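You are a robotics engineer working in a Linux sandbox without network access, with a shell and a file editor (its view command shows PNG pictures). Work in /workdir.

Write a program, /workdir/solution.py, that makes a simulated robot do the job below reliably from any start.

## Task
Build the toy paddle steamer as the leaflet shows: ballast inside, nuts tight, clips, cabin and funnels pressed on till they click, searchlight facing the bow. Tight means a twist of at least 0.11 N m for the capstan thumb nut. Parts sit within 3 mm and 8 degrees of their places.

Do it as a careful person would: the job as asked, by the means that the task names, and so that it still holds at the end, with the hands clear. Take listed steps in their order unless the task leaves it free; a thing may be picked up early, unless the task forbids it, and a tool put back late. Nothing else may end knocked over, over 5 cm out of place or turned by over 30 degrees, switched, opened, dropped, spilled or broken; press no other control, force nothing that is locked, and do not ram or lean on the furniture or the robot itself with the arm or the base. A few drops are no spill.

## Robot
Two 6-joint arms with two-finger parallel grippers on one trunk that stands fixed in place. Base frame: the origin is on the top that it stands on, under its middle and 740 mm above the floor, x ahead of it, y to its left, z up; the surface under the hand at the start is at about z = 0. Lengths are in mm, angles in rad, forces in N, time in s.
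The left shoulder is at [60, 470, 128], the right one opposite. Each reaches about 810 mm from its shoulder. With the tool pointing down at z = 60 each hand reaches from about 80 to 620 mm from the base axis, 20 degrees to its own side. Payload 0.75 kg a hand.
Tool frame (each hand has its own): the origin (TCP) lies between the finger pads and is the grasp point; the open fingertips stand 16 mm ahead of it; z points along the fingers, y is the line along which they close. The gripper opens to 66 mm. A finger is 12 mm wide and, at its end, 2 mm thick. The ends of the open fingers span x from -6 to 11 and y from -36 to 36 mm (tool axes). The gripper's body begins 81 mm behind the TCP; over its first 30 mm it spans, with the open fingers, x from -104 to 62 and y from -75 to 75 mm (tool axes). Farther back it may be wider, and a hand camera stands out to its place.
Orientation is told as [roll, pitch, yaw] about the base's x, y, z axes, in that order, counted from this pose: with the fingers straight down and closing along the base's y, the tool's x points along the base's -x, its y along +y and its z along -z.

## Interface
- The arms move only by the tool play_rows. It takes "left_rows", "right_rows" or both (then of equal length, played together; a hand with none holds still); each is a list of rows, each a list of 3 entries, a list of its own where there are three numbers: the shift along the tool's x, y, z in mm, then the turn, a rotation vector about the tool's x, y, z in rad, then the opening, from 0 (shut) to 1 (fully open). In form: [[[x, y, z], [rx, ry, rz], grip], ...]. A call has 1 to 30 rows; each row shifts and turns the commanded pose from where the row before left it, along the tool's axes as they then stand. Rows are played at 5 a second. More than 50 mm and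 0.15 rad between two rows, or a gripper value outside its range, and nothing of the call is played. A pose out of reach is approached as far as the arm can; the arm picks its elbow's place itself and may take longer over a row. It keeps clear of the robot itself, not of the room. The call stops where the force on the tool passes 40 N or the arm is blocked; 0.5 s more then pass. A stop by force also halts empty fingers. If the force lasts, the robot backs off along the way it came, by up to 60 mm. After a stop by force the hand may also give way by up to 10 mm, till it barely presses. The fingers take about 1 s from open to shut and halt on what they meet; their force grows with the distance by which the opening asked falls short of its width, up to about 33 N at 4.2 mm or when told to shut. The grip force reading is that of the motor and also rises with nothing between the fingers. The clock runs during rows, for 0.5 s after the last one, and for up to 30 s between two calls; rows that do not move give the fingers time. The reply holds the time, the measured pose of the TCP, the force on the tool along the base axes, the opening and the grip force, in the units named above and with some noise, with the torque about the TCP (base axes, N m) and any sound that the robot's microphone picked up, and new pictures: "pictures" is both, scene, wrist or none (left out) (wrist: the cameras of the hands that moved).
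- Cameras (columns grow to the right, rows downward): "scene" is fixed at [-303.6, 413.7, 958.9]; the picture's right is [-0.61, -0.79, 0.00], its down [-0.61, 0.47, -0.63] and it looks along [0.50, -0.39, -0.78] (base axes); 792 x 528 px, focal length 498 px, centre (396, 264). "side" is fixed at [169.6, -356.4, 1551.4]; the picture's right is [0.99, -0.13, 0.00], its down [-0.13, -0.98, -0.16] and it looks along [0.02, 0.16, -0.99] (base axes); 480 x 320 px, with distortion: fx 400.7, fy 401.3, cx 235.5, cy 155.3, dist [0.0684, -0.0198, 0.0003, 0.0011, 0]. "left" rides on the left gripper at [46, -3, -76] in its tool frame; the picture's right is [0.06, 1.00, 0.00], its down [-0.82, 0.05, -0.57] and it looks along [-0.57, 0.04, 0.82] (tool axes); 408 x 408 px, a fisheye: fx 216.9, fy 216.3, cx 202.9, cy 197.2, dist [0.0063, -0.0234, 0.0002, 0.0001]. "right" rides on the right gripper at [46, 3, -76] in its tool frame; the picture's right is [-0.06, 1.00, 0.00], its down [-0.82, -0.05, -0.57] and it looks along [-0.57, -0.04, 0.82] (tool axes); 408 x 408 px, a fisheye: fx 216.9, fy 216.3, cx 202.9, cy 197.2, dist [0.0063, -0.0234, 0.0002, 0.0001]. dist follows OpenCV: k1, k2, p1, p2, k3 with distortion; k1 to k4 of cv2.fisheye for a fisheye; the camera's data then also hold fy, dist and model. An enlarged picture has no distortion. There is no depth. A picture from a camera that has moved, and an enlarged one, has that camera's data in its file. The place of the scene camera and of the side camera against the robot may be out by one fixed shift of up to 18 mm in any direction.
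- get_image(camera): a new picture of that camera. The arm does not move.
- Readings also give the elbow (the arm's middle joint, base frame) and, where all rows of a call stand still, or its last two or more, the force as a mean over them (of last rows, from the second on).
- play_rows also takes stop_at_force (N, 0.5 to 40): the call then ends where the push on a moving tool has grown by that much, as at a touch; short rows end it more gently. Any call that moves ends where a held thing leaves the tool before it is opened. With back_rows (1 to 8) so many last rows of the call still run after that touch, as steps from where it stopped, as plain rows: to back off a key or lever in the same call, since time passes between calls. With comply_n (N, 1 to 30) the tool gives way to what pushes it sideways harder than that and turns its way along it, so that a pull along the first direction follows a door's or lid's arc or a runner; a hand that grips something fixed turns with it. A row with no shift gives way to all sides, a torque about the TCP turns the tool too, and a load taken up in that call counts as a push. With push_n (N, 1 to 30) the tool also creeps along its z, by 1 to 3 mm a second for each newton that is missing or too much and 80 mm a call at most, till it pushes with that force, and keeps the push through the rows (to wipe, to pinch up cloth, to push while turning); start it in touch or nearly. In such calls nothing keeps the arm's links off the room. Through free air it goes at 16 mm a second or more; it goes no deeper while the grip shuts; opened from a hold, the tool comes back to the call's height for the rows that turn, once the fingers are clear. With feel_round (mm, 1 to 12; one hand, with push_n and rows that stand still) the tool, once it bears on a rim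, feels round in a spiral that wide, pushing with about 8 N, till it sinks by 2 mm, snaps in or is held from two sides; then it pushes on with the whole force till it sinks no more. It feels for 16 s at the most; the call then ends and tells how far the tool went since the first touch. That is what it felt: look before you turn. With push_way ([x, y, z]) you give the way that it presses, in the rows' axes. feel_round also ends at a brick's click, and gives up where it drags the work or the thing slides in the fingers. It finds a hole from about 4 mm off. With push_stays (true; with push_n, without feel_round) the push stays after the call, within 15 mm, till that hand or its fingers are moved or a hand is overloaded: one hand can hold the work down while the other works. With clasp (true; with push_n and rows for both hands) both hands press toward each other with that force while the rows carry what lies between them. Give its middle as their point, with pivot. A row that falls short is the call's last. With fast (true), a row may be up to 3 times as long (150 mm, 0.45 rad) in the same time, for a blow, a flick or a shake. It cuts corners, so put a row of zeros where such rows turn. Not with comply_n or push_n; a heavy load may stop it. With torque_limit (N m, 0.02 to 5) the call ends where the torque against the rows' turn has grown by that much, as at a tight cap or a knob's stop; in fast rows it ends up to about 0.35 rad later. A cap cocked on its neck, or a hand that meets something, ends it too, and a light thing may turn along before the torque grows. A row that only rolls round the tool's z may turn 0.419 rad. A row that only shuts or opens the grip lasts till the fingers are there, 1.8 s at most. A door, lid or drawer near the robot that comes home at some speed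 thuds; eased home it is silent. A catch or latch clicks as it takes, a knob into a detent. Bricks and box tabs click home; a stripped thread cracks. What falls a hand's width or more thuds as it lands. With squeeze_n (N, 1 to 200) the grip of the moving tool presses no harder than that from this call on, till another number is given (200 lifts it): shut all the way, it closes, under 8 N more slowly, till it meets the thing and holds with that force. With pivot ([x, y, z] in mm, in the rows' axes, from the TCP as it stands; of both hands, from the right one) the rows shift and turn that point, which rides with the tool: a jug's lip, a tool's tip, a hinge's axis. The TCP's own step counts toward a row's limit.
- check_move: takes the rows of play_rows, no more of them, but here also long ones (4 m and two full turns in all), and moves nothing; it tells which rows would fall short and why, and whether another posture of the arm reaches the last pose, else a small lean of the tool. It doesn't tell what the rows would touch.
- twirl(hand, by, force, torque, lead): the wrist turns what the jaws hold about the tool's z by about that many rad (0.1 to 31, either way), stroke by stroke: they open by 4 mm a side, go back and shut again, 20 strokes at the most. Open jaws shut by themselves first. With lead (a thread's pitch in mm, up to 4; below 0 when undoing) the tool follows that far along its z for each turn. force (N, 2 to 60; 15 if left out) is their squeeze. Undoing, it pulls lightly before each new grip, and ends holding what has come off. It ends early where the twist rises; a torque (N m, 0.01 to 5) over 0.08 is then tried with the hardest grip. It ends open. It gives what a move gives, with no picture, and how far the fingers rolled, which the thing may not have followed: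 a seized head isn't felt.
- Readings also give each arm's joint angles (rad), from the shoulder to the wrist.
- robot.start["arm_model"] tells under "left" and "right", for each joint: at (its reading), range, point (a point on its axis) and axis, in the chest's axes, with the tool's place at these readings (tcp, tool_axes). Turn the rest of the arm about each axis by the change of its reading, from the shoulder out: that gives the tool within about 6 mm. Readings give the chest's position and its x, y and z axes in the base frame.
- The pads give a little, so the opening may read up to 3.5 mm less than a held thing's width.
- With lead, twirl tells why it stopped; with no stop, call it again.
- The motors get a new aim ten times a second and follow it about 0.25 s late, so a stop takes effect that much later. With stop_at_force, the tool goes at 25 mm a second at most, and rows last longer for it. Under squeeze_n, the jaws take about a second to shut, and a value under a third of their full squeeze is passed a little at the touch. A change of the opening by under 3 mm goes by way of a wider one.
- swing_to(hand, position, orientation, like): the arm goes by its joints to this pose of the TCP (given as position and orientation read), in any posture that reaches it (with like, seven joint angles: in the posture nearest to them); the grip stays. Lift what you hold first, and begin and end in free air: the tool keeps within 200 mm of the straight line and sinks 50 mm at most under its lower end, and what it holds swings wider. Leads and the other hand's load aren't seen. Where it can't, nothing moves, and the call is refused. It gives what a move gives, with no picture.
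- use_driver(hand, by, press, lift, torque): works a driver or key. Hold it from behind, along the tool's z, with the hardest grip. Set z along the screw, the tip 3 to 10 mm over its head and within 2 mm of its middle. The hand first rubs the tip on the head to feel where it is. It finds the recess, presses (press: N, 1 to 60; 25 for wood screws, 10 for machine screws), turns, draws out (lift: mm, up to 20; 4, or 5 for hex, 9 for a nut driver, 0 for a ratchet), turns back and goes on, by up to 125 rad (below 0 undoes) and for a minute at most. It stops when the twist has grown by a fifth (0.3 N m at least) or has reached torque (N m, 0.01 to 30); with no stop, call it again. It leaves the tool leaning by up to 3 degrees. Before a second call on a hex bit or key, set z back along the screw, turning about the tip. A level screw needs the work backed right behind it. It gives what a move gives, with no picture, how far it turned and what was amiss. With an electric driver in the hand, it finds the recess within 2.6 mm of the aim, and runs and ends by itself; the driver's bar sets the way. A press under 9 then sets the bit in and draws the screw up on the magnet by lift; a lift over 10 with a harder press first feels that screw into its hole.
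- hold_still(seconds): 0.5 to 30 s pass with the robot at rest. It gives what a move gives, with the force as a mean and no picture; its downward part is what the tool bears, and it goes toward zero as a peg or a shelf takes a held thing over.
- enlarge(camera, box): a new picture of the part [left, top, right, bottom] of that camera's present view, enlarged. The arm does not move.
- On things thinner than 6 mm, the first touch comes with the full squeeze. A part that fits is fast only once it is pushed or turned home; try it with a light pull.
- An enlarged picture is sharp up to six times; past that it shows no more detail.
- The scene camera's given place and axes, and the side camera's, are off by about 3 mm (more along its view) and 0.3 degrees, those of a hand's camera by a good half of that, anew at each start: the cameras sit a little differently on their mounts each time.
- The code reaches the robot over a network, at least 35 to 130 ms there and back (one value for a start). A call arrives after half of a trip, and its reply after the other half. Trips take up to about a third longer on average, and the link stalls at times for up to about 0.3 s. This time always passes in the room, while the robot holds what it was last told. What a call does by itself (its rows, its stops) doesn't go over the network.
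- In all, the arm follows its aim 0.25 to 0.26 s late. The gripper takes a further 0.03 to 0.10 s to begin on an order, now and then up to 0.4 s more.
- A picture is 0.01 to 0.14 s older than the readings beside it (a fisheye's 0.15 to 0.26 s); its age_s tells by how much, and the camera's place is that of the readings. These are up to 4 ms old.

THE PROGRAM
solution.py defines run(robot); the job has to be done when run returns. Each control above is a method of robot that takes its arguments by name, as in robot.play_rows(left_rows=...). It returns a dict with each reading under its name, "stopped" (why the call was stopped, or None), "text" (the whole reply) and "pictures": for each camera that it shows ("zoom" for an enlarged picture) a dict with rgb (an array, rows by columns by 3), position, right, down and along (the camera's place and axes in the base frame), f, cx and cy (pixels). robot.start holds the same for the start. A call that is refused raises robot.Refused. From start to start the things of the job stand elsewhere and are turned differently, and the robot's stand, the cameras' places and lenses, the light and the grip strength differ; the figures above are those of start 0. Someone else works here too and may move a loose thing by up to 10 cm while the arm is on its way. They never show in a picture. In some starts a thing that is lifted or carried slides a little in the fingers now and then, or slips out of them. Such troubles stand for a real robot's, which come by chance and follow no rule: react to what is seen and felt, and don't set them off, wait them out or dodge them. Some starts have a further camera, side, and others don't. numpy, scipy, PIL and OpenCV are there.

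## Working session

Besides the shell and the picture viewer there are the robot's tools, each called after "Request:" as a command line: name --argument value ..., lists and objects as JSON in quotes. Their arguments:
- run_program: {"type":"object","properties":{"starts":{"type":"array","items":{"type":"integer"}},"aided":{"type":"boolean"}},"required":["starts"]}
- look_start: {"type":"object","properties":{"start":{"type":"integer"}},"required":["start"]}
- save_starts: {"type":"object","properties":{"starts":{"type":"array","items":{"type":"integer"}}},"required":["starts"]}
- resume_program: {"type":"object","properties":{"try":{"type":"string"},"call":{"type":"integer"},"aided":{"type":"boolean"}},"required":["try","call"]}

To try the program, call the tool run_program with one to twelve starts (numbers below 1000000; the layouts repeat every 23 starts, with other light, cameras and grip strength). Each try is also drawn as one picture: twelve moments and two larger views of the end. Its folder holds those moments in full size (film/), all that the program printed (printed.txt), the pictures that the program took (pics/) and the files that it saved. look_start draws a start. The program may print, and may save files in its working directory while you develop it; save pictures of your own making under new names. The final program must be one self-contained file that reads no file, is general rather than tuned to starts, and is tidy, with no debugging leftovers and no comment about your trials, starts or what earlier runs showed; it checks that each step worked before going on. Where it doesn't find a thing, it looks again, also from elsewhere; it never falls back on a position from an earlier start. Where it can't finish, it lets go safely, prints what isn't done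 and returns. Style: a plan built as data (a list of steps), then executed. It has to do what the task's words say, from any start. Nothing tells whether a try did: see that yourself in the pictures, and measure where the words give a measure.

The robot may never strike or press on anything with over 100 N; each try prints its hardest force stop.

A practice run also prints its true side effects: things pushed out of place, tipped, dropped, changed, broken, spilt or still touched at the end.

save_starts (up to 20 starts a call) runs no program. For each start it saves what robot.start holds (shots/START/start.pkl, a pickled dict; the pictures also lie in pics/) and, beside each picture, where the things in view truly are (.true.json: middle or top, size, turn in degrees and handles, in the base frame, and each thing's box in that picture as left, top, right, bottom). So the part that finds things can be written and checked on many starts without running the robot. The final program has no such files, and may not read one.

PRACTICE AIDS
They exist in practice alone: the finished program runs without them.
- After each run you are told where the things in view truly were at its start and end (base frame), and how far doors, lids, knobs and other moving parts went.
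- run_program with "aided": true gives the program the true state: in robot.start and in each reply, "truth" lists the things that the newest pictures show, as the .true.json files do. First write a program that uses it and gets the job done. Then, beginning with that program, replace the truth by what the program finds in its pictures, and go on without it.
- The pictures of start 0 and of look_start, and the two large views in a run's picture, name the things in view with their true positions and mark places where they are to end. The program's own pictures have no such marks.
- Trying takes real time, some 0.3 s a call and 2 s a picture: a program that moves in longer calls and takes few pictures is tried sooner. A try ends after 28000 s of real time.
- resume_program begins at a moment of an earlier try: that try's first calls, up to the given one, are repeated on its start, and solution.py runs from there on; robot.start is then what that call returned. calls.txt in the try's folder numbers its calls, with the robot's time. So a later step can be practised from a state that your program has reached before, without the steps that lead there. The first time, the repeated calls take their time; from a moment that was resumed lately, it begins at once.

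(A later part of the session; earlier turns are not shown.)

```bash
cd /workdir && cat src/d_arm.py
```

```text
# ---------------------------------------------------------------- arms

STIFFNESS = np.array([160.0, 200.0, 400.0, 58.0, 145.0, 14.0]) * 1000   # N mm per rad, joint by joint
SLACK = np.array([1.8, 16.0, 6.0, 1.5, 2.2, 2.0]) / 1000                # half of each joint's friction band, rad
OFFSET_SPREAD = np.array([1.0, 2.0, 2.0, 3.0, 3.0, 3.0]) * DEG          # how far the joints may be from their readings
FULL_OPENING = 66.0


class Trouble(Exception):
    """A step cannot go on as planned."""


class Lost(Trouble):
    """The part has left the fingers."""


def turned(axis, angles):
    c, s = np.cos(angles), np.sin(angles)
    R = np.zeros(np.shape(angles) + (3, 3))
    i, j = (axis + 1) % 3, (axis + 2) % 3
    R[..., axis, axis], R[..., i, i], R[..., j, j], R[..., j, i], R[..., i, j] = 1, c, c, s, -s
    return R


class Chain:
    """Base turn, two links and a roll-pitch-roll wrist. All joints at zero point straight up."""

    def __init__(self, model, chest, tool):
        used = [i for i, axis in enumerate(model["axis"]) if norm(np.array(axis)) > 0.5]
        points = apply(chest, np.array(model["point"])[used])
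        self.shoulder = points[1]
        self.upper, self.fore = norm(points[2] - points[1]), norm(points[4] - points[2])
        self.hand = norm(apply(chest, model["tcp"]) - points[4])
        rest = np.array(model["at"])[used]
        signs = np.sign(np.sum(self.jacobian(self.solve(tool))[3:].T * np.array(model["axis"])[used], axis=1))
        q = self.solve(tool, signs * rest)
        limits = q[:, None] + signs[:, None] * (np.array(model["range"])[used] - rest[:, None])
        self.low, self.high = limits.min(axis=1), limits.max(axis=1)
        self.joints = lambda readings: q + signs * (np.array(readings)[used] - rest)

    def frames(self, q):
        """Each joint's axes after its turn, and the elbow, wrist and tool points."""
        axes = [turned(2, q[..., 0])]
        for i, axis in enumerate((1, 1, 2, 1, 2), 1):
            axes.append(axes[-1] @ turned(axis, q[..., i]))
        elbow = self.shoulder + self.upper * axes[1][..., 2]
        wrist = elbow + self.fore * axes[2][..., 2]
        return axes, elbow, wrist, wrist + self.hand * axes[5][..., 2]

    def forward(self, q):
        axes, _, _, tip = self.frames(q)
        T = np.zeros(q.shape[:-1] + (4, 4))
        T[..., :3, :3], T[..., :3, 3], T[..., 3, 3] = axes[5], tip, 1
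        return T

    def jacobian(self, q, point=None):
        axes, elbow, wrist, tip = self.frames(q)
        spins = np.array([R[:, k] for R, k in zip(axes, (2, 1, 1, 2, 1, 2))])
        pivots = np.array([self.shoulder, self.shoulder, elbow, wrist, wrist, wrist])
        return np.c_[np.cross(spins, (tip if point is None else point) - pivots), spins].T

    def solve(self, T, near=None):
        """Joint angles for tool poses, elbow up; not a number where they are out of reach."""
        w = T[..., :3, 3] - self.hand * T[..., :3, 2] - self.shoulder
        cosine = (np.sum(w ** 2, axis=-1) - self.upper ** 2 - self.fore ** 2) / (2 * self.upper * self.fore)
        bend = np.where(np.abs(cosine) < 1, np.arccos(np.clip(cosine, -1, 1)), np.nan)
        turn = np.arctan2(w[..., 1], w[..., 0])
        lean = (np.arctan2(np.hypot(w[..., 0], w[..., 1]), w[..., 2])
                - np.arctan2(self.fore * np.sin(bend), self.upper + self.fore * cosine))
        R = np.swapaxes(turned(2, turn) @ turned(1, lean + bend), -1, -2) @ T[..., :3, :3]
        q = np.stack([turn, lean, bend, np.arctan2(R[..., 1, 2], R[..., 0, 2]),
                      np.arccos(np.clip(R[..., 2, 2], -1, 1)), np.arctan2(R[..., 2, 1], -R[..., 2, 0])], axis=-1)
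        return q if near is None else near + wrap(q - near)

    def room(self, q):
        """How far the joints are from their limits and from stretched postures, in rad; below 0 if beyond."""
        room = np.minimum(q - np.maximum(self.low, [-2.1, -9, 0.3, -1.6, 0.2, -9]),
                          np.minimum(self.high, [2.1, 9, 9, 1.6, 9, 9]) - q).min(axis=-1)
        return np.nan_to_num(room, nan=-1.0)

    def elbow_corners(self, q):
        """Two points at the upper arm's far end, which stands out behind the elbow."""
        axes, elbow, _, _ = self.frames(q)
        return elbow[..., None, :] + np.array([[-59, 25, -12], [-59, -25, -12]]) @ np.swapaxes(axes[1], -1, -2)


def between(A, B, count):
    """Poses along the straight way from A to B, without A."""
    step = gap(A, B)
    return np.array([nudged(A, step * k / count) for k in range(1, count + 1)])


class Arm:
    """One arm. Poses and joint angles are the true ones as far as the offsets are known."""

    def __init__(self, robot, side):
        self.robot, self.side, start = robot, side, robot.start
        chest = pose(start["chest position"], np.array(start["chest axes"]).T)
        self.chain = Chain(start["arm_model"][side], chest, self.told_pose(start))
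        self.lens = View(start["pictures"][side])
        self.told_mount = inv(self.told_pose(start)) @ self.lens.T
        self.mount = self.told_mount.copy()
        self.offsets = np.zeros(6)
        self.opening, self.heard, self.wood = 1.0, "", None
        self.read(start)
        self.forget_aim()

    def told_pose(self, reply):
        axes = Rotation.from_euler("xyz", reply[self.side + "_orientation"]).as_matrix() @ DOWNWARD
        return pose(reply[self.side + "_position"], axes)

    def read(self, reply):
        angles = self.chain.joints(reply[self.side + "_joint angles"])
        solved = self.chain.solve(self.told_pose(reply), angles)
        self.told = solved if np.all(np.abs(solved - angles) < 0.05) else angles
        self.width = reply[self.side + "_gripper_width"]
        self.force = np.array(reply.get(self.side + "_mean force", reply[self.side + "_force"]))
        self.twist, self.reply = -self.told_pose(reply)[:3, 2] @ reply[self.side + "_wrist_torque"], reply
        self.listen(reply)
        trace(self)  # dev

    def listen(self, reply):
        self.heard += "".join(line for line in reply.get("text", "").splitlines() if line.startswith("heard"))
        return reply

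    @property
    def q(self):
        return self.told + self.offsets

    @property
    def tool(self):
        return self.chain.forward(self.q)

    def wound_up(self):
        """How far the motors' aim lies beyond the first three joints, from the force they report."""
        wrist = self.chain.frames(self.told)[2]
        return -self.chain.jacobian(self.told, wrist)[:3].T @ self.force / STIFFNESS

    def forget_aim(self):
        """After a stop the motors' aim is no longer the one sent: reckon it anew."""
        self.aim = self.told + self.wound_up()
        self.edges = np.array([-SLACK, SLACK])
        self.heading = np.zeros(6)

    def send(self, aims, rest=1, **options):
        """Play the motors' aims, one a row where the row limits allow it. Returns why it stopped, if it did."""
        rows, before = [], self.chain.forward(self.aim)
        for T in self.chain.forward(np.array(aims)):
            step = gap(before, T)
            count = int(max(norm(step[:3]) / 49, norm(step[3:]) / 0.147)) + 1
            for after in between(before, T, count):
                row = inv(before) @ after
                rows.append([row[:3, 3].tolist(), rotvec(row).tolist(), self.opening])
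                before = after
        return self.play(rows, aims[-1], rest, **options)

    def roll(self, angle, pace=0.41, rest=2, **options):
        """Turn the last joint alone, by at most the pace a row."""
        count = int(abs(angle) / pace) + 1
        self.heading[5] = np.sign(angle)
        rows = [[[0, 0, 0], [0, 0, angle / count], self.opening]] * count
        return self.play(rows, self.aim + angle * np.eye(6)[5], rest, **options)

    def play(self, rows, aim, rest, **options):
        rows, self.aim = rows + [[[0, 0, 0], [0, 0, 0], self.opening]] * rest, np.array(aim)
        for first in range(0, len(rows), 30):
            self.read(self.robot.play_rows(**{self.side + "_rows": rows[first:first + 30]}, **options))
            if self.reply["stopped"]:
                self.forget_aim()
                return self.reply["stopped"]
        if np.any(np.abs(self.aim - self.told - self.wound_up()) > 0.15):
            self.forget_aim()
        return None

    def follow(self, path, rest=1, free=True):
        """Go along joint angles, always aiming past them by the friction that is in the way."""
        path, start = np.array(path) - self.offsets, self.told
        heading, lead, aims, turns = self.heading, self.aim - self.told, [], np.zeros(6, bool)
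        moving = np.zeros(6, bool)
        for before, after in zip([start, *path], path):
            ahead = (after if len(path) > 12 else path[-1]) - before
            now = np.abs(ahead) > 0.0003
            turns = np.where(now, np.sign(ahead) != heading, turns) | (turns & (len(path) <= 12))
            heading = np.where(now, np.sign(ahead), heading)
            lead = np.where(now, np.where(heading > 0, self.edges[1], self.edges[0]), lead)
            moving |= now
            if not aims and turns.any():
                aims.append(start + lead)
            aims.append(after + lead)
        self.heading = heading
        stopped = self.send(aims, rest)
        if free and not stopped and self.heading.any():
            self.learn_friction(moving, turns & (np.abs(path[-1] - start) < 0.06))
        return stopped

    def learn_friction(self, moved, turned_back):
        """A joint that has just moved rests at one edge of its friction band."""
        for j in np.flatnonzero(moved):
            this = int(self.heading[j] > 0)
            change = self.aim[j] - self.told[j] - self.edges[this, j]
            width = self.edges[1, j] - self.edges[0, j] + self.heading[j] * change * turned_back[j]
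            self.edges[this, j] += change
            self.edges[1 - this, j] = self.edges[this, j] - self.heading[j] * np.clip(width, 0.6 * SLACK[j], 3 * SLACK[j])

    def line(self, T, speed=150.0, rest=2, free=True):
        step = gap(self.tool, T)
        count = int(max(norm(step[:3]), 300 * norm(step[3:])) / (0.2 * speed)) + 1
        path = self.chain.solve(between(self.tool, T, count), self.q)
        if self.chain.room(path[-1]) < -0.1 or np.isnan(path).any():
            raise Trouble("a pose is out of reach")
        return self.follow(path, rest, free)

    def settle(self, T, within=1.2, speed=60.0, tries=3):
        """Bring the tool to a pose, correcting until the readings agree."""
        for _ in range(tries):
            if self.line(T, speed, rest=3):
                raise Trouble("the arm was stopped on its way")
            miss = gap(self.tool, T)
            if max(norm(miss[:3]), 80 * norm(miss[3:])) < within:
                break

    def rise(self, height):
        """Go straight up, or by the shoulder where the arm cannot."""
        try:
            self.line(lifted(self.tool, height), speed=80)
        except Trouble:
            self.dip(self.tool[:3, 3], -height)

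    def wrist_turn(self, point, step):
        """The turns of the wrist's joints that shift a point of the tool in x and y and turn the tool about z."""
        return np.r_[0, 0, 0, np.linalg.solve(self.chain.jacobian(self.q, point)[[0, 1, 5], 3:], step)]

    def nudge(self, point, step):
        """A fine correction by the wrist alone, whose joints have the least friction."""
        return self.follow([self.q + self.wrist_turn(point, step)], rest=3)

    def relax(self):
        """Take the aim of the shoulder and elbow into the middle of their friction, where they do not creep."""
        middle = self.told + self.edges.mean(axis=0)
        self.send([self.aim + (middle - self.aim) * [0, 1, 0.5, 0, 0, 0]], rest=2)

    def way_down(self, point):
        """How a point of the tool moves per mm that it sinks when the shoulder alone turns, and that turn."""
        swing = self.chain.jacobian(self.q, point)[:3, 1]
        return swing / -swing[2], -1 / swing[2]

    def dip(self, point, depth, straight_after=np.inf, rest=3):
        """Lower or raise a point of the tool by the shoulder alone: with the other joints at rest it strays least.

        Past a given depth the wrist makes up for the shoulder's arc.
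        """
        way, turn = self.way_down(point)
        sunk = np.linspace(0, depth, int(abs(depth) / 4) + 2)
        aims = self.aim + np.maximum(sunk - straight_after, 0)[:, None] * self.wrist_turn(point, [-way[0], -way[1], 0])
        aims[:, 1] = self.told[1] + self.edges[int(depth > 0), 1] + sunk * turn
        self.heading[1] = np.sign(depth)
        return self.send(aims, rest)

    def wiggle(self, point, angle):
        """Turn to and fro about the upright through a point, so that a part bearing on a rim can slide in."""
        turn = self.wrist_turn(point, [0, 0, angle])
        self.heading = np.zeros(6)
        return self.send([self.aim + share * turn for share in (0.5, 1, 1, 0, -1, -1, 0, 0.6, 0, -0.3, 0)], rest=3)

    def pressing(self, point, force):
        """The motors' aim at which the tool, resting as it is, pushes with a force at a point."""
        lead = self.chain.jacobian(self.q, point)[:3].T @ force / STIFFNESS
        return self.told + self.edges.mean(axis=0) + lead + np.clip(lead, -SLACK, SLACK)

    def press(self, point, newtons, rest=3):
        self.heading = np.zeros(6)
        return self.send(np.linspace(self.aim, self.pressing(point, -newtons * UP), 5)[1:], rest)

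    def ease(self):
        """Stop pushing, and stay."""
        self.heading = np.zeros(6)
        self.send(np.linspace(self.aim, self.told + self.edges.mean(axis=0), 3)[1:])

    def grip(self, width, **options):
        self.opening = float(np.clip(width / FULL_OPENING, 0, 1))
        self.send([self.aim], **options)

    def camera(self, q=None):
        return self.chain.forward(self.q if q is None else q) @ self.mount

    def fingers(self):
        return [(mesh, self.tool @ at(y=side * self.width / 2)) for mesh, side in zip(FINGERS, (1, -1))]

    def links(self):
        """Rough bodies of the whole arm, which hide the table from the fixed camera."""
        axes, elbow, _, tip = self.chain.frames(self.q)
        origins = self.chain.shoulder, self.chain.shoulder, elbow, tip
        return [(mesh, pose(origin, axes[k])) for mesh, origin, k in zip(LINKS, origins, (0, 1, 2, 5))]

    def placed(self, picture):
        view = View(picture, self.wood)
        view.told = self.chain.solve(view.T @ inv(self.told_mount), self.told)
        if not np.all(np.abs(view.told - self.told) < 0.05):
            view.told = self.told
        view.T, view.fingers = self.camera(view.told + self.offsets), self.fingers()
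        return view

    def look(self, points=None, margin=6.0):
        """A picture of the hand's camera: the whole of it, or enlarged round some points."""
        self.lens.T = self.camera()
        box = None if points is None else self.lens.box(points, margin)
        if box is None or box[2] - box[0] > 0.75 * self.lens.size[0]:
            return self.placed(self.listen(self.robot.get_image(camera=self.side))["pictures"][self.side])
        return self.placed(self.listen(self.robot.enlarge(camera=self.side, box=box))["pictures"]["zoom"])
```

```bash
cd /workdir && cat src/h_job.py
```

```text
# ---------------------------------------------------------------- the job

class Missing(Trouble):
    """A thing is not where it was last seen."""

    def __init__(self, thing):
        super().__init__(f"the {thing.name} is not where it was")
        self.thing = thing


def levelled(T, z=None):
    return at(T[0, 3], T[1, 3], T[2, 3] if z is None else z, yaw_of(T))


def nearest_variant(name, T, like):
    """Pose T, turned to the one of its look-alike yaws that is nearest to another pose's."""
    order, turn = KINDS[name].order, yaw_of(inv(T) @ like)
    return T @ at(yaw=turn - wrap(turn, 2 * PI / order) if order else turn)


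class Workplace:
    """The robot at its bench: moves the arms about and keeps track of the things."""

    def __init__(self, robot):
        self.robot, self.bench = robot, Bench()
        self.arms = [Arm(robot, side) for side in ("left", "right")]
        self.scene_shift, self.hull = np.zeros(3), Thing("hull", at())
        self.hull.place = at()
        self.held, self.holder, self.in_hand = None, None, None

    # -- moving

    def parking(self, arm):
        return arm.chain.solve(pose(arm.chain.shoulder * [1, 1, 0] + [240, -10 * np.sign(arm.chain.shoulder[1]), 280], DOWNWARD))

    def park(self, arm):
        if np.abs(arm.q - self.parking(arm)).max() > 0.15:
            self.drive(arm, self.parking(arm))

    def load(self):
        """Balls in the tool's frame that cover the held part."""
        return np.c_[apply(self.in_hand, self.held.mesh.spots[:80]), np.full(80, 2.0)]

    def drive(self, arm, q):
        if arm.chain.room(q) < -0.05:
            raise Trouble("a pose is out of reach")
        stopped = arm.follow(self.bench.route(arm, q, self.load() if self.holder is arm else None), rest=2)
        self.check_hold()
        if stopped:
            raise Trouble(f"the {arm.side} arm was stopped: {stopped}")

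    def travel(self, arm, q):
        for other in self.arms:
            if other is not arm:
                self.park(other)
        self.drive(arm, q)

    def check_hold(self):
        if self.held and self.holder.width < KINDS[self.held.name].width - 6.5:
            raise Lost(f"the {self.held.name} slipped out of the fingers")

    # -- seeing

    def scene_view(self):
        """The table as the fixed camera sees it, pieced together from enlargements."""
        for arm in self.arms:
            self.park(arm)
        whole = View(self.robot.get_image(camera="scene")["pictures"]["scene"])
        pixels = whole.project(TABLE[4:-12:4, 8:-8:4].reshape(-1, 3) + 20 * UP)
        rgb, (width, height) = cv2.resize(whole.rgb, None, fx=4, fy=4, interpolation=cv2.INTER_CUBIC), whole.size
        for i, j in np.unique(pixels[whole.shows(pixels)] // (whole.size // 4), axis=0).astype(int):
            box = np.array([i, j, i + 1, j + 1]) * np.tile(whole.size // 4, 2)
            zoom = self.robot.enlarge(camera="scene", box=box.tolist())["pictures"]["zoom"]
            rgb[j * height:(j + 1) * height, i * width:(i + 1) * width] = zoom["rgb"]
        view = View({**zoom, "rgb": rgb, "cx": zoom["cx"] + i * width, "cy": zoom["cy"] + j * height})
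        view.T[:3, 3] += self.scene_shift
        view.fingers = [(POLE, at())] + [link for arm in self.arms for link in arm.links()]
        view.balance()
        return view

    def spot_hull(self, scene):
        """The bare hull's pose as the fixed camera sees it."""
        for hull in hunt(scene, "hull", [], scene.fingers, (np.array([300, 0]), 260)):
            return Fit([scene.crop(hull.middle, 210).shrunk(1.5)], alone(hull.mesh), hull.T, firmness(20, 12, 0.3, 3),
                       screens=scene.fingers, reach=(8, 5, 3, 2, 1.5)).T
        raise Trouble("the hull is not in sight")

    def survey(self):
        """Find the hull and calibrate the arms on it, anew if it was moved meanwhile; then find the parts."""
        scene = self.scene_view()
        seen = self.spot_hull(scene)
        self.bench.things = [self.hull] + hunt(scene, "leaflet", [], scene.fingers, (np.array([600, 0]), 220))[:1]
        for _ in range(3):
            self.hull.T, before = levelled(seen, 0), seen
            calibrated = self.calibrate()
            scene = self.scene_view()
            seen = self.spot_hull(scene)
            log("hull", moved=gap(before, seen), calibrated=calibrated)  # dev
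            if calibrated and norm(gap(before, seen)[:2]) < 4 and abs(gap(before, seen)[5]) < DEG:
                break
        else:
            raise Trouble("the hands' cameras do not make out the hull")
        self.scene_shift = self.hull.T[:3, 3] - seen[:3, 3]
        scene.T[:3, 3] += self.scene_shift
        self.bench.things = [self.hull]
        for name, middle in (("leaflet", (600, 0)), ("hull tray", (330, 330)), ("fittings tray", (330, -370))):
            self.bench.things += hunt(scene, name, self.bench.things, scene.fingers, region=(np.array(middle), 200))[:1]
        for thing in self.bench.things:
            thing.T, thing.score = levelled(thing.T, 0), 1.0
        for tray in self.bench.named("fittings tray"):
            self.bench.walls = tray.T[:2, 3] + ALCOVE
        self.bench.search(scene, scene.fingers)
        self.bench.mark_bare(scene, scene.fingers)
        log("scene", view=scene.shrunk(2), things=self.bench.things)  # dev
        self.sweep(self.bench.unexplained(12, 4))
        self.bench.mark_clutter()

    def calibrate(self):
        """Look at the hull from varied postures of each arm. Returns whether enough of the pictures were of use."""
        calibration = Calibration(self.arms, self.hull)
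        for arm in self.arms:
            arm.offsets = np.zeros(6)
        for arm in self.arms:
            towards = unit((arm.chain.shoulder - self.hull.T[:3, 3]) * [1, 1, 0])
            options, leans = (np.concatenate(v) for v in zip(*[
                self.bench.viewpoints(arm, self.hull.T[:3, 3] + 40 * UP + shift * towards, 230) for shift in (10, 60)]))
            chosen = [options[np.argmin(norm(options - arm.q) + 5 * leans)]]
            while len(chosen) < 8:
                apart = norm((options[:, None] - np.array(chosen)) * [1, 1, 1, 1, 1, 0.45]).min(axis=1)
                chosen.append(options[np.argmax(apart)])
            woods = []
            for q in chosen[:1] + sorted(chosen[1:5], key=lambda q: q[5]) + chosen[5:]:
                self.travel(arm, q)
                view = arm.look()
                if calibration.add(arm, view):
                    woods.append(view.balance())
                log("calibrate", view=view, side=arm.side, T=self.hull.T, offsets=arm.offsets / DEG, good=len(woods))  # dev
                if len(woods) == 5:
                    break
            if len(woods) < 3:
                return False
            arm.wood = np.median(woods, axis=0)
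        return True

    def inspect(self, point, radius=115, names=None):
        """Look down on a place with a hand's camera and search it for parts."""
        options = []
        for arm in self.arms:
            for distance in (290, 240):
                for q, lean in zip(*self.bench.viewpoints(arm, point, distance)):
                    options.append((3 * lean + 0.15 * norm(q - arm.q) + (distance < 290) + 0.001 * norm(point - arm.chain.shoulder),
                                    arm.side, tuple(q), arm))
        if not options:
            return
        *_, q, arm = min(options)
        self.travel(arm, np.array(q))
        view = arm.look(point[None], radius)
        self.bench.search(view, view.fingers, (point, 1.4 * radius), names)
        self.bench.mark_bare(view, view.fingers)
        log("inspect", view=view, side=arm.side, point=point, things=self.bench.things)  # dev

    def sweep(self, cells, until_found=None):
        """Inspect those of these cells that were not seen bare and the parts in doubt, or all until a part is found."""
        reach = np.min([norm(TABLE[..., :2] - arm.chain.shoulder[:2]) for arm in self.arms], axis=0)
        cells = cells & (reach < 700) & (self.bench.to_walls(TABLE) > 40) & (self.bench.to_posts(TABLE) > 10)
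        for leaflet in self.bench.named("leaflet"):
            local = apply(inv(leaflet.T), TABLE)
            cells &= (local[..., 0] < -5) | (np.abs(local[..., 1]) > 220)
        done = np.zeros_like(cells)
        for _ in range(40):
            todo = cells if until_found else cells & ~self.bench.bare
            todo = cv2.morphologyEx(todo.astype(np.uint8), cv2.MORPH_OPEN, np.ones((4, 4))) > 0
            for thing in self.bench.loose():
                todo |= (norm(TABLE[..., :2] - thing.middle[:2]) < 40) & (thing.score < SURE) & (thing.name in self.bench.wanted())
            todo = (todo & ~done).astype(np.float32)
            if not todo.any() or (until_found and until_found not in self.bench.wanted()):
                break
            worth = cv2.GaussianBlur(todo, (0, 0), 12) ** 0.3 - np.min(
                [norm(TABLE - arm.tool[:3, 3]) + 400 * (np.abs(arm.q - self.parking(arm)).max() < 0.15) for arm in self.arms], axis=0) / 2000
            point = TABLE.reshape(-1, 3)[np.argmax(np.where(cv2.GaussianBlur(todo, (0, 0), 8) > 0.002, worth, -9))]
            point = TABLE[(todo > 0) & (norm(TABLE - point) < max(110, norm(TABLE[todo > 0] - point).min() + 20))].mean(axis=0)
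            self.inspect(point)
            done |= norm(TABLE - point) < 112

    def refine(self, view, name, T, screens):
        """A loose part's pose from a close picture: it stands level on its floor unless the picture shows otherwise."""
        mesh, reach = MESHES[name], (4, 2.5, 1.5, 0.8, 0.5)
        floor = floor_level(T[:3, 3], self.bench.things)
        perched = KINDS[name].perch and T[2, 3] > floor + KINDS[name].perch / 2
        fit = Fit([view], alone(mesh), T, firmness(10, 0.8, 0.4, 10), levelled(T, floor + perched * KINDS[name].perch), screens, reach)
        if fit.support < 0.9:
            free = Fit([view], alone(mesh), T, firmness(10, 3, 8, 10), screens=screens, reach=reach)
            if free.support > fit.support + 0.08 and apply(free.T, mesh.points)[:, 2].min() > floor - 4:
                fit = free
        paint, _ = paint_match(view, mesh, fit.T, screens)
        return Thing(name, fit.T, min(fit.support, fit.all_round, 1.0) * (0.4 + 0.6 * paint))

    def locate(self, arm, thing, margin=25):
        """Measure a loose part's pose with a hand's camera."""
        view = arm.look(apply(thing.T, thing.mesh.points), margin)
        others = [other for other in self.bench.things if other is not thing and other.score >= SURE]
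        screens = view.fingers + self.bench.screens([thing])
        guesses = [thing] + hunt(view, thing.name, others, view.fingers, (thing.middle, margin + 10))[:2]
        best = max((self.refine(view, thing.name, guess.T, screens) for guess in guesses), key=lambda found: found.score)
        log("locate", view=view, name=thing.name, T=best.T, score=best.score, moved=gap(thing.T, nearest_variant(thing.name, best.T, thing.T)))  # dev
        if best.score < 0.5:
            raise Missing(thing)
        thing.T, thing.score = nearest_variant(thing.name, best.T, thing.T), max(best.score, thing.score, SURE)

    def find_again(self, name, near=None):
        """Search for a kind of part: near a point, then with the fixed camera, then all over the table."""
        if near is not None:
            self.inspect(near * [1, 1, 0], 135, [name])
        if name in self.bench.wanted():
            scene = self.scene_view()
            self.bench.search(scene, scene.fingers, names=[name])
        if name in self.bench.wanted() and not self.bench.likeliest(name):
            self.sweep(np.ones_like(self.bench.bare), name)

    def held_body(self):
        return [(self.held.mesh, self.holder.tool @ self.in_hand)] if self.held else []

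    def see_held(self, view):
        """Measure how the part sits in the fingers; it may have slid or tipped between the pads."""
        arm, mesh = self.holder, self.held.mesh
        T = arm.tool @ self.in_hand
        pads = arm.tool @ at(3, 0, FINGER_LENGTH - KINDS[self.held.name].deep)

        def fitted(start, spreads, reach=(1.5, 1, 0.6, 0.4)):
            return Fit([view], alone(mesh), start, firmness_in(pads, start[:3, 3], spreads), screens=view.fingers, reach=reach)

        def rating(fit):
            slid = inv(pads) @ fit.T @ inv(T) @ pads
            paint, _ = paint_match(view, mesh, fit.T, view.fingers)
            return (fit.support * min(fit.seen / max(still.seen, 1), 1) * (1 + paint) / 2
                    - 0.008 * norm(slid[:3, 3]) - 0.003 * norm(rotvec(slid)) / DEG)

        fit = still = fitted(T, (0.7, 0.4, 0.5, 0.7, 1.0, 1.5))
        if still.support < 0.95:
            starts = [pads @ pose((x, 0, z), rot([0, pitch * DEG, 0])) @ inv(pads) @ T
                      for x in (-4, 0, 4) for z in (-5, 0, 5) for pitch in (-9, 0, 9)]
            rough = max((fitted(start, (3, 0.5, 3, 1.5, 6, 3), (3, 2, 1, 0.6)) for start in starts), key=rating)
            slid = fitted(rough.T, (1.5, 0.4, 1.5, 1, 3, 1.5))
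            fit = slid if rating(slid) > rating(still) + 0.03 else still
        log("held", view=view, name=self.held.name, T=fit.T, support=[still.support, fit.support], seen=fit.seen, tool=arm.tool, moved=gap(self.in_hand, inv(arm.tool) @ fit.T))  # dev
        if fit.support > 0.4:
            self.in_hand = inv(arm.tool) @ fit.T

    def move_boat(self, T):
        for thing in self.bench.things:
            if thing.place is not None:
                thing.T = T @ thing.place

    def match_boat(self, view, T, reach=(5, 3, 2, 1.2, 0.8)):
        """Fit the boat, as far as it is built, to a picture: how well it is borne out, and its pose."""
        aboard = [thing for thing in self.bench.things if thing.place is not None]
        base = [(thing.mesh, thing.place) for thing in aboard if thing.name in ("hull", "deck", "cabin")]
        screens = [(thing.mesh, T @ thing.place) for thing in aboard if thing.name not in ("hull", "deck", "cabin")]
        screens += view.fingers + self.held_body() + self.bench.screens(aboard)
        fit = Fit([view], base, T, firmness(8, 2, 0.35, 2), levelled(T, 0), screens, reach, 600)
        return fit.support * min(fit.seen / 60, 1.0), fit.T

    def see_boat(self, arm):
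        """Follow the boat, which slides easily, with a hand's camera. Returns whether it was made out."""
        view = arm.look()
        best, T = self.match_boat(view, self.hull.T)
        for shift, turn in ((6, 3 * DEG), (14, 7 * DEG)):
            if best < 0.7:
                tried = [self.match_boat(view, self.hull.T @ at(x, y, 0, yaw)) for x, y in circle(shift, 6) for yaw in (-turn, 0, turn)]
                best, T = max([(best, T)] + [(support - 0.08, T) for support, T in tried], key=lambda item: item[0])
        log("boat", view=view, T=T, support=best, moved=gap(self.hull.T, T), things=[t for t in self.bench.things if t.place is not None])  # dev
        if best > 0.5:
            self.move_boat(T)
        return best > 0.5

    def boat_in(self, scene):
        """How well the fixed camera's picture bears out the boat near where it was, and its pose."""
        boat = joined([(thing.mesh, thing.place) for thing in self.bench.things if thing.place is not None])
        bare = ~boat.hides(apply(inv(self.hull.T), scene.T[:3, 3]), boat.spots)
        boat.spots, boat.spot_normals, boat.spot_paint = boat.spots[bare], boat.spot_normals[bare], boat.spot_paint[bare]
        guesses = [T for rank in slide(scene, boat, [self.hull.T @ at(yaw=yaw * DEG) for yaw in range(-90, 91, 4)], 150, 3, 3)
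                   for _, T in rank]
        return max((self.match_boat(scene.crop(apply(T, boat.middle), 210).shrunk(1.5), T, (8, 5, 3, 2, 1.5))
                    for T in [self.hull.T] + guesses), key=lambda item: item[0])

    def find_boat(self):
        """Search for the boat with the fixed camera."""
        scene = self.scene_view()
        best, T = self.boat_in(scene)
        log("findboat", view=scene.crop(self.hull.middle, 300), support=best, moved=gap(self.hull.T, T), things=[Thing(t.name, T @ t.place) for t in self.bench.things if t.place is not None])  # dev
        if best < 0.45:
            raise Trouble("the boat is not in sight")
        self.move_boat(levelled(T, 0))

    def peek_at_boat(self, arm, over):
        """Measure the boat's pose from both sides of a tool pose from which the held part hides it."""
        sightings = []
        for side in (1, -1):
            for aside, rise in ((100, 5), (100, 30), (80, 45)):
                T = lifted(over, rise) @ at(y=side * aside)
                q = arm.chain.solve(T)
                if arm.chain.room(q) > 0.05 and self.bench.margins(T, np.r_[hand_balls(FULL_OPENING), self.load()]).min() > 15:
                    self.travel(arm, q)
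                    if self.see_boat(arm):
                        sightings.append(self.hull.T)
                    break
        if sightings:
            self.move_boat(nudged(sightings[0], gap(sightings[0], sightings[-1]) / 2))
        return bool(sightings)
```

```bash
cd /workdir && cat src/f_bench.py src/e_search.py
```

```text
# ---------------------------------------------------------------- what is where, and the ways round it

POSTS = np.array([(0, 0, 52, 45), (0, 0, 42, 100), (-15, 0, 24, 500),      # the robot's own: x, y, radius, top
                  (60, 470, 112, 25), (60, 470, 75, 190), (60, -470, 112, 25), (60, -470, 75, 190)], float)
ALCOVE = np.array([[-420.0, -312.0], [375.0, 988.0]])   # the table's corners, between walls, from the fittings tray
SHELF_HEIGHT = 640.0
SURE = 0.68
LEANS = np.array([0, 10, -10, 20, -20, 30, -30, 40, -40, 50, -50]) * DEG


def distance_to(cells):
    """How far each cell of the table is from the nearest of these, in mm."""
    return 5 * np.minimum(cv2.distanceTransform((~cells).astype(np.uint8), cv2.DIST_L2, 3), 200)


def on_map(values, points):
    """A map of the table, read at some points."""
    return sample(values.astype(np.float32), (points[..., 1::-1] - TABLE[0, 0, 1::-1]) / 5)


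def hand_balls(opening):
    """Balls (x, y, z, radius in the tool's frame) that cover the hand."""
    sections = [(16.7, -1.5, 9, 0, 1, 0), (9, -4.5, 10.5, 0.7, 5, 0.3), (0, -8, 12, 1.5, 10, 1), (-10, -11, 13, 3, 15, 2),
                (-23, -15, 15, 5, 21, 3), (-38, -22, 25, 6, 24, 4), (-55, -28, 28, 7, 28, 6)]
    fingers = [(x, side * (opening / 2 + y), z, r) for z, x0, x1, y0, y1, r in sections
               for x in np.linspace(x0, x1, 3 if z > -20 else 4) for y in (y0, y1) for side in (1, -1)]
    body = [(x, y, -89, 14) for x in np.linspace(-27, 54, 5) for y in np.linspace(-67, 67, 8)]
    bump = [(x, y, -97, 16) for x in (-50, -72, -94) for y in (-18, 0, 18)]
    return np.array(fingers + body + bump + [(52, 0, -84, 22), (0, 0, -135, 50), (0, 0, -200, 45)])


def grasp_pose(name, yaw, lean):
    """The tool's pose in the frame of a part that it holds."""
    kind = KINDS[name]
    pad = 0.0 if name == "nut" else 3.0
    return at(kind.x, 0, kind.height, yaw) @ pose(axes=rot([0, lean, 0]) @ DOWNWARD) @ at(-pad, 0, kind.deep - FINGER_LENGTH)


def roomy_opening(name):
    return min(KINDS[name].width + (8 if name == "ballast" else 11), FULL_OPENING)


def variants(name):
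    """Turns about z that leave a part as it is."""
    order = 24 if name == "crown" else KINDS[name].order or 24
    return np.array([at(yaw=k * 2 * PI / order) for k in range(order)])


class Bench:
    """The things on the table, and which of its cells have been seen bare."""

    def __init__(self):
        self.things, self.walls = [], np.array([[-100.0, -570.0], [670.0, 570.0]])
        self.bare = np.zeros(TABLE.shape[:2], bool)
        self.clutter = np.full(TABLE.shape[:2], 999.0, np.float32)

    def named(self, name):
        return [thing for thing in self.things if thing.name == name]

    def loose(self):
        return [thing for thing in self.things if thing.name in PARTS and thing.place is None]

    def screens(self, without=()):
        return [thing.screen for thing in self.things if thing not in without and thing.score >= 0.5]

    def wanted(self):
        return [name for name in PARTS if sum(thing.score >= SURE for thing in self.named(name)) < KINDS[name].count]

    def likeliest(self, name):
        """The loose parts of a kind, without the rivals that are left over."""
        ranked = sorted(self.named(name), key=lambda thing: (thing.place is None, -thing.score))
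        return [thing for thing in ranked[:KINDS[name].count] if thing.place is None]

    def search(self, view, screens=(), region=None, names=None):
        """Look for the parts that are missing or in doubt, large ones first; the likeliest and one rival are kept."""
        names = self.wanted() if names is None else names
        for group in (PARTS[:4], PARTS[4:]):
            sure = [thing for thing in self.things if thing.score >= SURE]
            found = [thing for name in group if name in names for thing in hunt(view, name, sure, screens, region)
                     if self.to_posts(thing.middle) > 0 and self.to_walls(thing.middle) > 20]
            doubtful = [thing for thing in self.things if thing.score < SURE]
            self.things = sure
            for thing in sorted(found + doubtful, key=lambda thing: -thing.score):
                kin = self.named(thing.name)
                needed = len(kin) < KINDS[thing.name].count
                rival = len(kin) == KINDS[thing.name].count and thing.score > max(0.55, min(other.score for other in kin) - 0.15)
                if thing.score > 0.4 and (needed or rival) and not any(
                        thing.overlaps(other) for other in self.things if not other.name.endswith("tray")):
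                    self.things.append(thing)

    def mark_bare(self, view, screens=()):
        on_tray = np.zeros(self.bare.shape, bool)
        for tray in self.named("hull tray") + self.named("fittings tray"):
            on_tray |= np.all(np.abs(apply(inv(tray.T), TABLE)[..., :2]) < (156, 141), axis=-1)
        small = view.shrunk(view.size[0] / 800)
        pixels = small.project(TABLE)
        wood, grey = (sample(small.paint(name), pixels) > 0.3 for name in ("wood", "grey"))
        bare = (wood | (grey & on_tray & (sample(small.paint("black"), pixels) < 0.9))) & small.shows(pixels)
        bare &= norm(TABLE - view.T[:3, 3]) < 2 * view.T[2, 3]
        bare[bare] = in_sight(view, TABLE[bare], screens)
        self.bare |= bare

    def unexplained(self, margin, least):
        """Patches, at least so many cells wide, that were neither seen bare nor lie at a known thing."""
        cells = ~self.bare & (self.clearance(TABLE + UP * 12, trays=False, clutter=False, doubts=False) > margin)
        return cv2.morphologyEx(cells.astype(np.uint8), cv2.MORPH_OPEN, np.ones((least, least))) > 0

    def mark_clutter(self):
        """Whatever else stands at the back of the table is taken to be tall."""
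        self.clutter = distance_to(self.unexplained(25, 6) & (TABLE[..., 0] > self.walls[1, 0] - 125))

    def to_walls(self, points):
        return np.minimum((self.walls[1] - points[..., :2]).min(axis=-1), points[..., 1] - self.walls[0, 1])

    @staticmethod
    def to_posts(points):
        return np.min([np.maximum(norm(points[..., :2] - (x, y)) - radius, points[..., 2] - top) for x, y, radius, top in POSTS], axis=0)

    def elbow_room(self, arm, q):
        return self.to_walls(arm.chain.elbow_corners(q)).min(axis=-1) - 32

    def clearance(self, points, without=(), trays=True, clutter=True, doubts=True):
        """The distance from points to the nearest thing, post or wall; exact up to 60 mm."""
        flat = points.reshape(-1, 3)
        room = np.min([self.to_walls(flat), self.to_posts(flat), SHELF_HEIGHT - flat[:, 2]], axis=0)
        if clutter:
            room = np.minimum(room, np.maximum(on_map(self.clutter, flat) - 5, flat[:, 2] - 170))
        for thing in self.things:
            if thing in without or (thing.name.endswith("tray") and not trays) or (thing.score < SURE and not doubts):
                continue
            local = apply(inv(thing.T), flat)
            low, high = thing.mesh.boxes[:, 0].min(axis=0), thing.mesh.boxes[:, 1].max(axis=0)
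            near = np.flatnonzero(norm(np.maximum(np.maximum(low - local, local - high), 0)) < np.minimum(room, 60))
            room[near] = np.minimum(room[near], thing.distance(flat[near]))
        return room.reshape(points.shape[:-1])

    def margins(self, tools, balls, without=()):
        """For each tool pose, the room that each ball has."""
        points = balls[:, :3] @ np.swapaxes(tools[..., :3, :3], -1, -2) + tools[..., None, :3, 3]
        return np.minimum(self.clearance(points, without), points[..., 2] + 2) - balls[:, 3]

    def costs(self, arm, tools, opening, rise, without=()):
        """How awkward it is to come down onto each tool pose: near the joints' limits, or near things."""
        tools = np.array(tools)
        flat = tools.reshape(-1, 4, 4)
        stages = np.repeat(flat[:, None], 3, axis=1)
        stages[..., 2, 3] += [0, min(rise, 25), rise]
        q = arm.chain.solve(stages)
        room = np.minimum(arm.chain.room(q), np.nan_to_num(self.elbow_room(arm, q)) / 150).min(axis=1)
        cost = np.where(room > 0.03, (np.maximum(0.3 - room, 0) / 0.15) ** 2, np.inf)
        fit = np.flatnonzero(np.isfinite(cost))
        if len(fit):
            balls = hand_balls(opening)
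            margin = self.margins(stages[fit, :2], balls, without).min(axis=1)
            wanted = 3 + 0.7 * np.minimum(balls[:, 3], 10)
            cost[fit] += np.sum(0.4 * np.clip(1 - margin / wanted, 0, 1) ** 2 + 3 * np.maximum(-margin, 0), axis=1)
            cost[fit] += 0.03 * q[fit, 0, 5] ** 2
        return cost.reshape(tools.shape[:-2])

    def grasp_costs(self, arm, name, T, rise, without=(), leans=LEANS):
        """Costs by lean and yaw of holding a part at pose T."""
        grasps = np.array([[grasp_pose(name, yaw, lean) for yaw in KINDS[name].yaws] for lean in leans])
        return self.costs(arm, T @ grasps, roomy_opening(name), rise, without) + (leans[:, None] / (20 * DEG)) ** 2

    def route(self, arm, goal, load=None):
        """Joint angles from here to the goal, as low as leaves room for the hand and what it carries."""
        balls = hand_balls(FULL_OPENING)
        balls = balls if load is None else np.r_[balls, load]
        start, best = arm.q, None
        ends = self.margins(arm.chain.forward(np.array([start, goal])), balls).min(axis=1)
        for swing_in, height, pull_in in itertools.product((0, 1), (0, 150, 190, 230, 270, 310, 350), (1.0, 0.8, 1.4)):
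            corners = [raised(arm.chain, q, height, pull_in) for q in (start, goal)]
            inward = [q + (np.clip(q[0], *sorted(-np.sign(arm.chain.shoulder[1]) * np.array([0.35, 1.0]))) - q[0]) * np.eye(6)[0]
                      for q in corners]
            corners = [start, corners[0], *inward * swing_in, corners[1], goal]
            legs = [steps(arm.chain, a, b) for a, b in zip(corners, corners[1:])]
            path = np.concatenate([steps(arm.chain, a, b, 0.5) for a, b in zip(corners, corners[1:])])
            tools = arm.chain.forward(path)
            away = norm(tools[:, None, :2, 3] - arm.chain.forward(np.array([start, goal]))[:, :2, 3])
            lowest = (tools[:, 2:3, :3] @ balls[:, :3].T)[:, 0].min(axis=1) + tools[:, 2, 3]
            needed = np.minimum(np.min(ends - 4 + 0.5 * away, axis=1), 25)
            spare = min(np.min(self.margins(tools, balls).min(axis=1) - needed),
                        np.min(lowest - np.minimum(1.2 * away.min(axis=1), 100)),
                        3 * (self.elbow_room(arm, path).min() - min(self.elbow_room(arm, np.array([start, goal])).min() - 2, 10)))
            if best is None or spare > best[0]:
                best = spare, np.concatenate([np.r_[leg, leg[-1:]] for leg, a in zip(legs, corners) if norm(leg[-1] - a) > 1e-6] or legs)
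            if spare >= 0:
                break
        if best[0] < 0: log("route", spare=best[0], start=start, goal=goal, side=arm.side)  # dev
        if best[0] < -20:
            raise Trouble("there is no clear way for the arm")
        return best[1]

    def viewpoints(self, arm, point, distance, leans=(0, 15, -15, 30, -30, 45, -45)):
        """Joint angles from which the hand's camera sees a point beyond the fingertips, and their leans."""
        turns = [(yaw, lean * DEG) for lean in leans for yaw in np.arange(16) * PI / 8]
        stand_off = at(*(-arm.mount[:3, 3] - distance * unit(np.array([-0.08, 0, 1]))))
        tools = np.array([at(*point, yaw) @ pose(axes=rot([0, lean, 0]) @ DOWNWARD) @ stand_off for yaw, lean in turns])
        q = arm.chain.solve(tools)
        fit = np.flatnonzero((arm.chain.room(q) > 0.08) & (self.elbow_room(arm, q) > 15))
        fit = fit[self.margins(tools[fit], hand_balls(FULL_OPENING)).min(axis=1) > 30] if len(fit) else fit
        return q[fit], np.abs(turns)[fit, 1]

    def relay_spots(self, thing, arms):
        """Bare places that these arms reach, the best first; for each, the poses in which the thing has room there."""
        floor = np.minimum(self.side_room(TABLE, thing), distance_to(self.unexplained(10, 4)))
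        grid, order = TABLE[16:110:2, ::2].reshape(-1, 3), KINDS[thing.name].order
        yaws = np.arange(0, 360 / order, 30) * DEG if order in (1, 2, 4) else np.zeros(1)
        rim = thing.mesh.points[np.argmax(thing.mesh.points[:, :2] @ circle(1, 16).T, axis=0)]
        footprint = np.r_[rim, (rim + np.roll(rim, 1, axis=0)) / 2, thing.mesh.spots[:50]]
        room = np.array([on_map(floor, grid[:, None] + apply(at(yaw=yaw), footprint)).min(axis=1) for yaw in yaws])
        reach = np.array([norm(grid[:, :2] - arm.chain.shoulder[:2]) for arm in arms])
        worth = np.minimum(room.max(axis=0), 45) - 0.4 * np.maximum(reach.max(axis=0) - 490, 0) - 0.4 * np.maximum(260 - reach.min(axis=0), 0)
        worth = worth - 0.01 * norm(grid - thing.T[:3, 3]) - 1000 * (room.max(axis=0) < 6)
        for _ in range(6):
            best = np.argmax(worth)
            if worth[best] > -100:
                yield [at(*grid[best, :2], floor_level(grid[best], self.things), yaw) for yaw in yaws[room[:, best] >= 6]]
            worth[norm(grid - grid[best]) < 45] = -1000

    def side_room(self, points, without):
        """The level distance from points on a floor to whatever stands on it."""
        room = np.minimum(self.to_walls(points) - 40, self.to_posts(points))
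        for thing in self.things:
            boxes = thing.mesh.boxes[thing.mesh.boxes[:, 1, 2] > 5] if thing.name.endswith("tray") else thing.mesh.boxes
            local = apply(inv(thing.T), points)[..., None, :2]
            if thing is not without:
                room = np.minimum(room, norm(np.maximum(np.maximum(boxes[:, 0, :2] - local, local - boxes[:, 1, :2]), 0)).min(axis=-1))
        return room


def raised(chain, q, height, pull_in):
    """The posture with the tool lifted to a height, and its reach scaled as asked or as far as needed."""
    T = chain.forward(q)
    if T[2, 3] >= height and pull_in == 1:
        return q
    out = (T[:3, 3] - chain.shoulder) * [1, 1, 0]
    for share in np.arange(np.clip(pull_in, min(280 / norm(out), 1), max(400 / norm(out), 1)), 0.5, -0.04):
        lift = chain.solve(pose(T[:3, 3] - (1 - share) * out + max(height - T[2, 3], 0) * UP, T[:3, :3]), q)
        if chain.room(lift) > min(chain.room(q), 0.1) - 0.03:
            return lift
    return q - [0, 0.3, 0, 0, 0, 0]


def steps(chain, a, b, share=1.0):
    """Joint angles from a to b, without a, no farther apart than a share of the longest row."""
    tools = chain.forward(np.linspace(a, b, 9))
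    length = max(norm(np.diff(tools[:, :3, 3], axis=0)).max() / 44, norm(np.diff(tools[:, :3, :3], axis=0).reshape(8, 9)).max() / 0.195)
    return np.linspace(a, b, int(8 * length / share) + 2)[1:]


# ---------------------------------------------------------------- finding things in pictures

class Thing:
    """Something on the table at pose T. A fitted part also has its place in the boat's frame."""

    def __init__(self, name, T, score=1.0):
        self.name, self.mesh, self.T, self.score = name, MESHES[name], T, score
        self.place = None

    @property
    def body(self):
        return self.mesh, self.T

    @property
    def screen(self):
        """The body as it hides others; a tray is sunk a little, lest its floor hide what stands on it."""
        return self.mesh, lifted(self.T, -3.5 if self.name.endswith("tray") else 0)

    @property
    def middle(self):
        return apply(self.T, self.mesh.middle)

    def distance(self, points):
        """From points to the boxes round this thing; below 0 inside."""
        local = apply(inv(self.T), points)[..., None, :]
        out = np.maximum(self.mesh.boxes[:, 0] - local, local - self.mesh.boxes[:, 1])
        return (norm(np.maximum(out, 0)) + np.minimum(out.max(axis=-1), 0)).min(axis=-1)

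    def overlaps(self, other):
        return any(np.mean(a.distance(apply(b.T, b.mesh.spots[:60])) < -1.5) > 0.15 for a, b in ((self, other), (other, self)))


def floor_level(point, things):
    """The height of the tray, or of the part of the boat, that is under a point."""
    levels = [0.0]
    for thing in things:
        local, (low, high) = apply(inv(thing.T), point), np.swapaxes(thing.mesh.boxes, 0, 1)
        if thing.name.endswith("tray") and np.all(np.abs(local[:2]) < (151, 136)):
            levels.append(4.0)
        elif thing.place is not None:
            under = np.all((low[:, :2] < local[:2]) & (local[:2] < high[:, :2]), axis=1) & (high[:, 2] < local[2] + 8)
            levels.extend(thing.T[2, 3] + high[under, 2])
    return max(levels)


def turnings(name):
    """Upright attitudes of a kind of thing that look different."""
    order = KINDS[name].order
    if name in ("leaflet", "hull tray", "fittings tray"):
        return [at(yaw=a * DEG) for a in range(-20, 21, 5)]
    return [at(yaw=a * DEG) for a in np.arange(0, 360 / order, 7.5)] if order else [at()]


def places_to_try(view, name, things, screens, region):
    """Points at the height of the thing's middle round which the picture shows its paint."""
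    kind, mesh = KINDS[name], MESHES[name]
    grid = TABLE.reshape(-1, 3) + mesh.middle[2] * UP
    if region is not None:
        grid = grid[norm(grid[:, :2] - region[0][:2]) < region[1]]
    grid = grid[view.shows(view.project(grid), 0)]
    if not len(grid):
        return grid
    small = view.cache.setdefault("small", view.shrunk(np.median([view.scale(p) for p in grid[::97]]) / 0.7))
    pixels, scale = small.project(grid), small.scale(np.median(grid, axis=0))
    paint = small.paint(kind.paint)
    if kind.paint == "black":
        size = 2 * int(22 * scale) + 1
        paint = paint - cv2.morphologyEx(paint, cv2.MORPH_OPEN, np.ones((size, size)))
    if kind.paint == "tan":
        size = 2 * int(90 * scale) + 1
        paint = paint * np.minimum(3 * cv2.blur(small.paint("grey"), (size, size)), 1)
    size = 2 * int(np.ptp(mesh.points, axis=0).min() / 4 * scale) + 1
    grid = grid[sample(cv2.blur(paint, (size, size)), pixels) > 0.4]
    if kind.paint in ("white", "steel"):
        size = 2 * int(mesh.radius / 2 * scale) + 1
        grid = grid[sample(cv2.blur(sum(edge_maps(small)), (size, size)), small.project(grid)) > 0.12]
    return grid[in_sight(view, grid, screens)]


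def judge(view, name, T, screens, floor, belief=firmness(8, 2, 1.5, 8)):
    """Fit a guess to the picture; the thing's score tells how well edges and paint agree."""
    mesh = MESHES[name]
    middle, grain = apply(T, mesh.middle), max(mesh.radius / 25, 0.8)
    part = view.crop(middle, mesh.radius + 4 * grain).shrunk(view.scale(middle) * grain / 2.5)
    fit = Fit([part], alone(mesh), T, belief, screens=screens, reach=(2.5 * grain, grain), count=200)
    paint, share = paint_match(part, mesh, fit.T, screens)
    if KINDS[name].paint in ("red", "yellow", "black"):
        paint *= 1 - 0.7 * spill(part, mesh, fit.T, KINDS[name].paint)
    if name == "ballast":
        paint *= min(0.3 + spill(part, mesh, fit.T, "wood or grey" if floor else "wood"), 1.0)
    return Thing(name, fit.T, min(fit.support, fit.all_round, 1.0) * paint * min(share / 0.6, 1.0))


def hunt(view, name, things, screens=(), region=None, attitudes=None):
    """Likely poses of a kind of thing in a view, apart from the things that are known."""
    mesh, found = MESHES[name], []
    screens = list(screens) + [thing.screen for thing in things]
    seeds = places_to_try(view, name, things, screens, region)
    while len(seeds):
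        reach = max(0.09 * norm(seeds[0] - view.T[:3, 3]), mesh.radius)
        near = seeds[norm(seeds - seeds[0]) < 1.6 * reach]
        middle = (near.min(axis=0) + near.max(axis=0)) / 2
        radius = np.abs(near - middle).max() + 0.3 * mesh.radius + 4
        seeds = seeds[norm(seeds - seeds[0]) >= 1.6 * reach]
        poses = []
        for A in attitudes or turnings(name):
            points = apply(A, mesh.points)
            foot = np.r_[apply(A, mesh.middle)[:2], points[:, 2].min()]
            poses.append(at(*middle[:2], floor_level(middle, things) + KINDS[name].perch) @ at(*-foot) @ A)
        for rank in slide(view, mesh, poses, radius, peaks=8 if mesh.radius > 100 else 1 + (radius > mesh.radius), rivals=3):
            tried = [judge(view, name, T, screens, floor_level(T[:3, 3], things))
                     for score, T in rank if score > max(0.1, 0.7 * rank[0][0])]
            found += sorted(tried, key=lambda thing: -thing.score)[:1]
    kept = []
    for thing in sorted(found, key=lambda thing: -thing.score):
        if not any(norm(thing.middle - other.middle) < mesh.radius for other in kept) \
                and not any(thing.overlaps(other) for other in things if not other.name.endswith("tray")):
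            kept.append(thing)
    return kept
```

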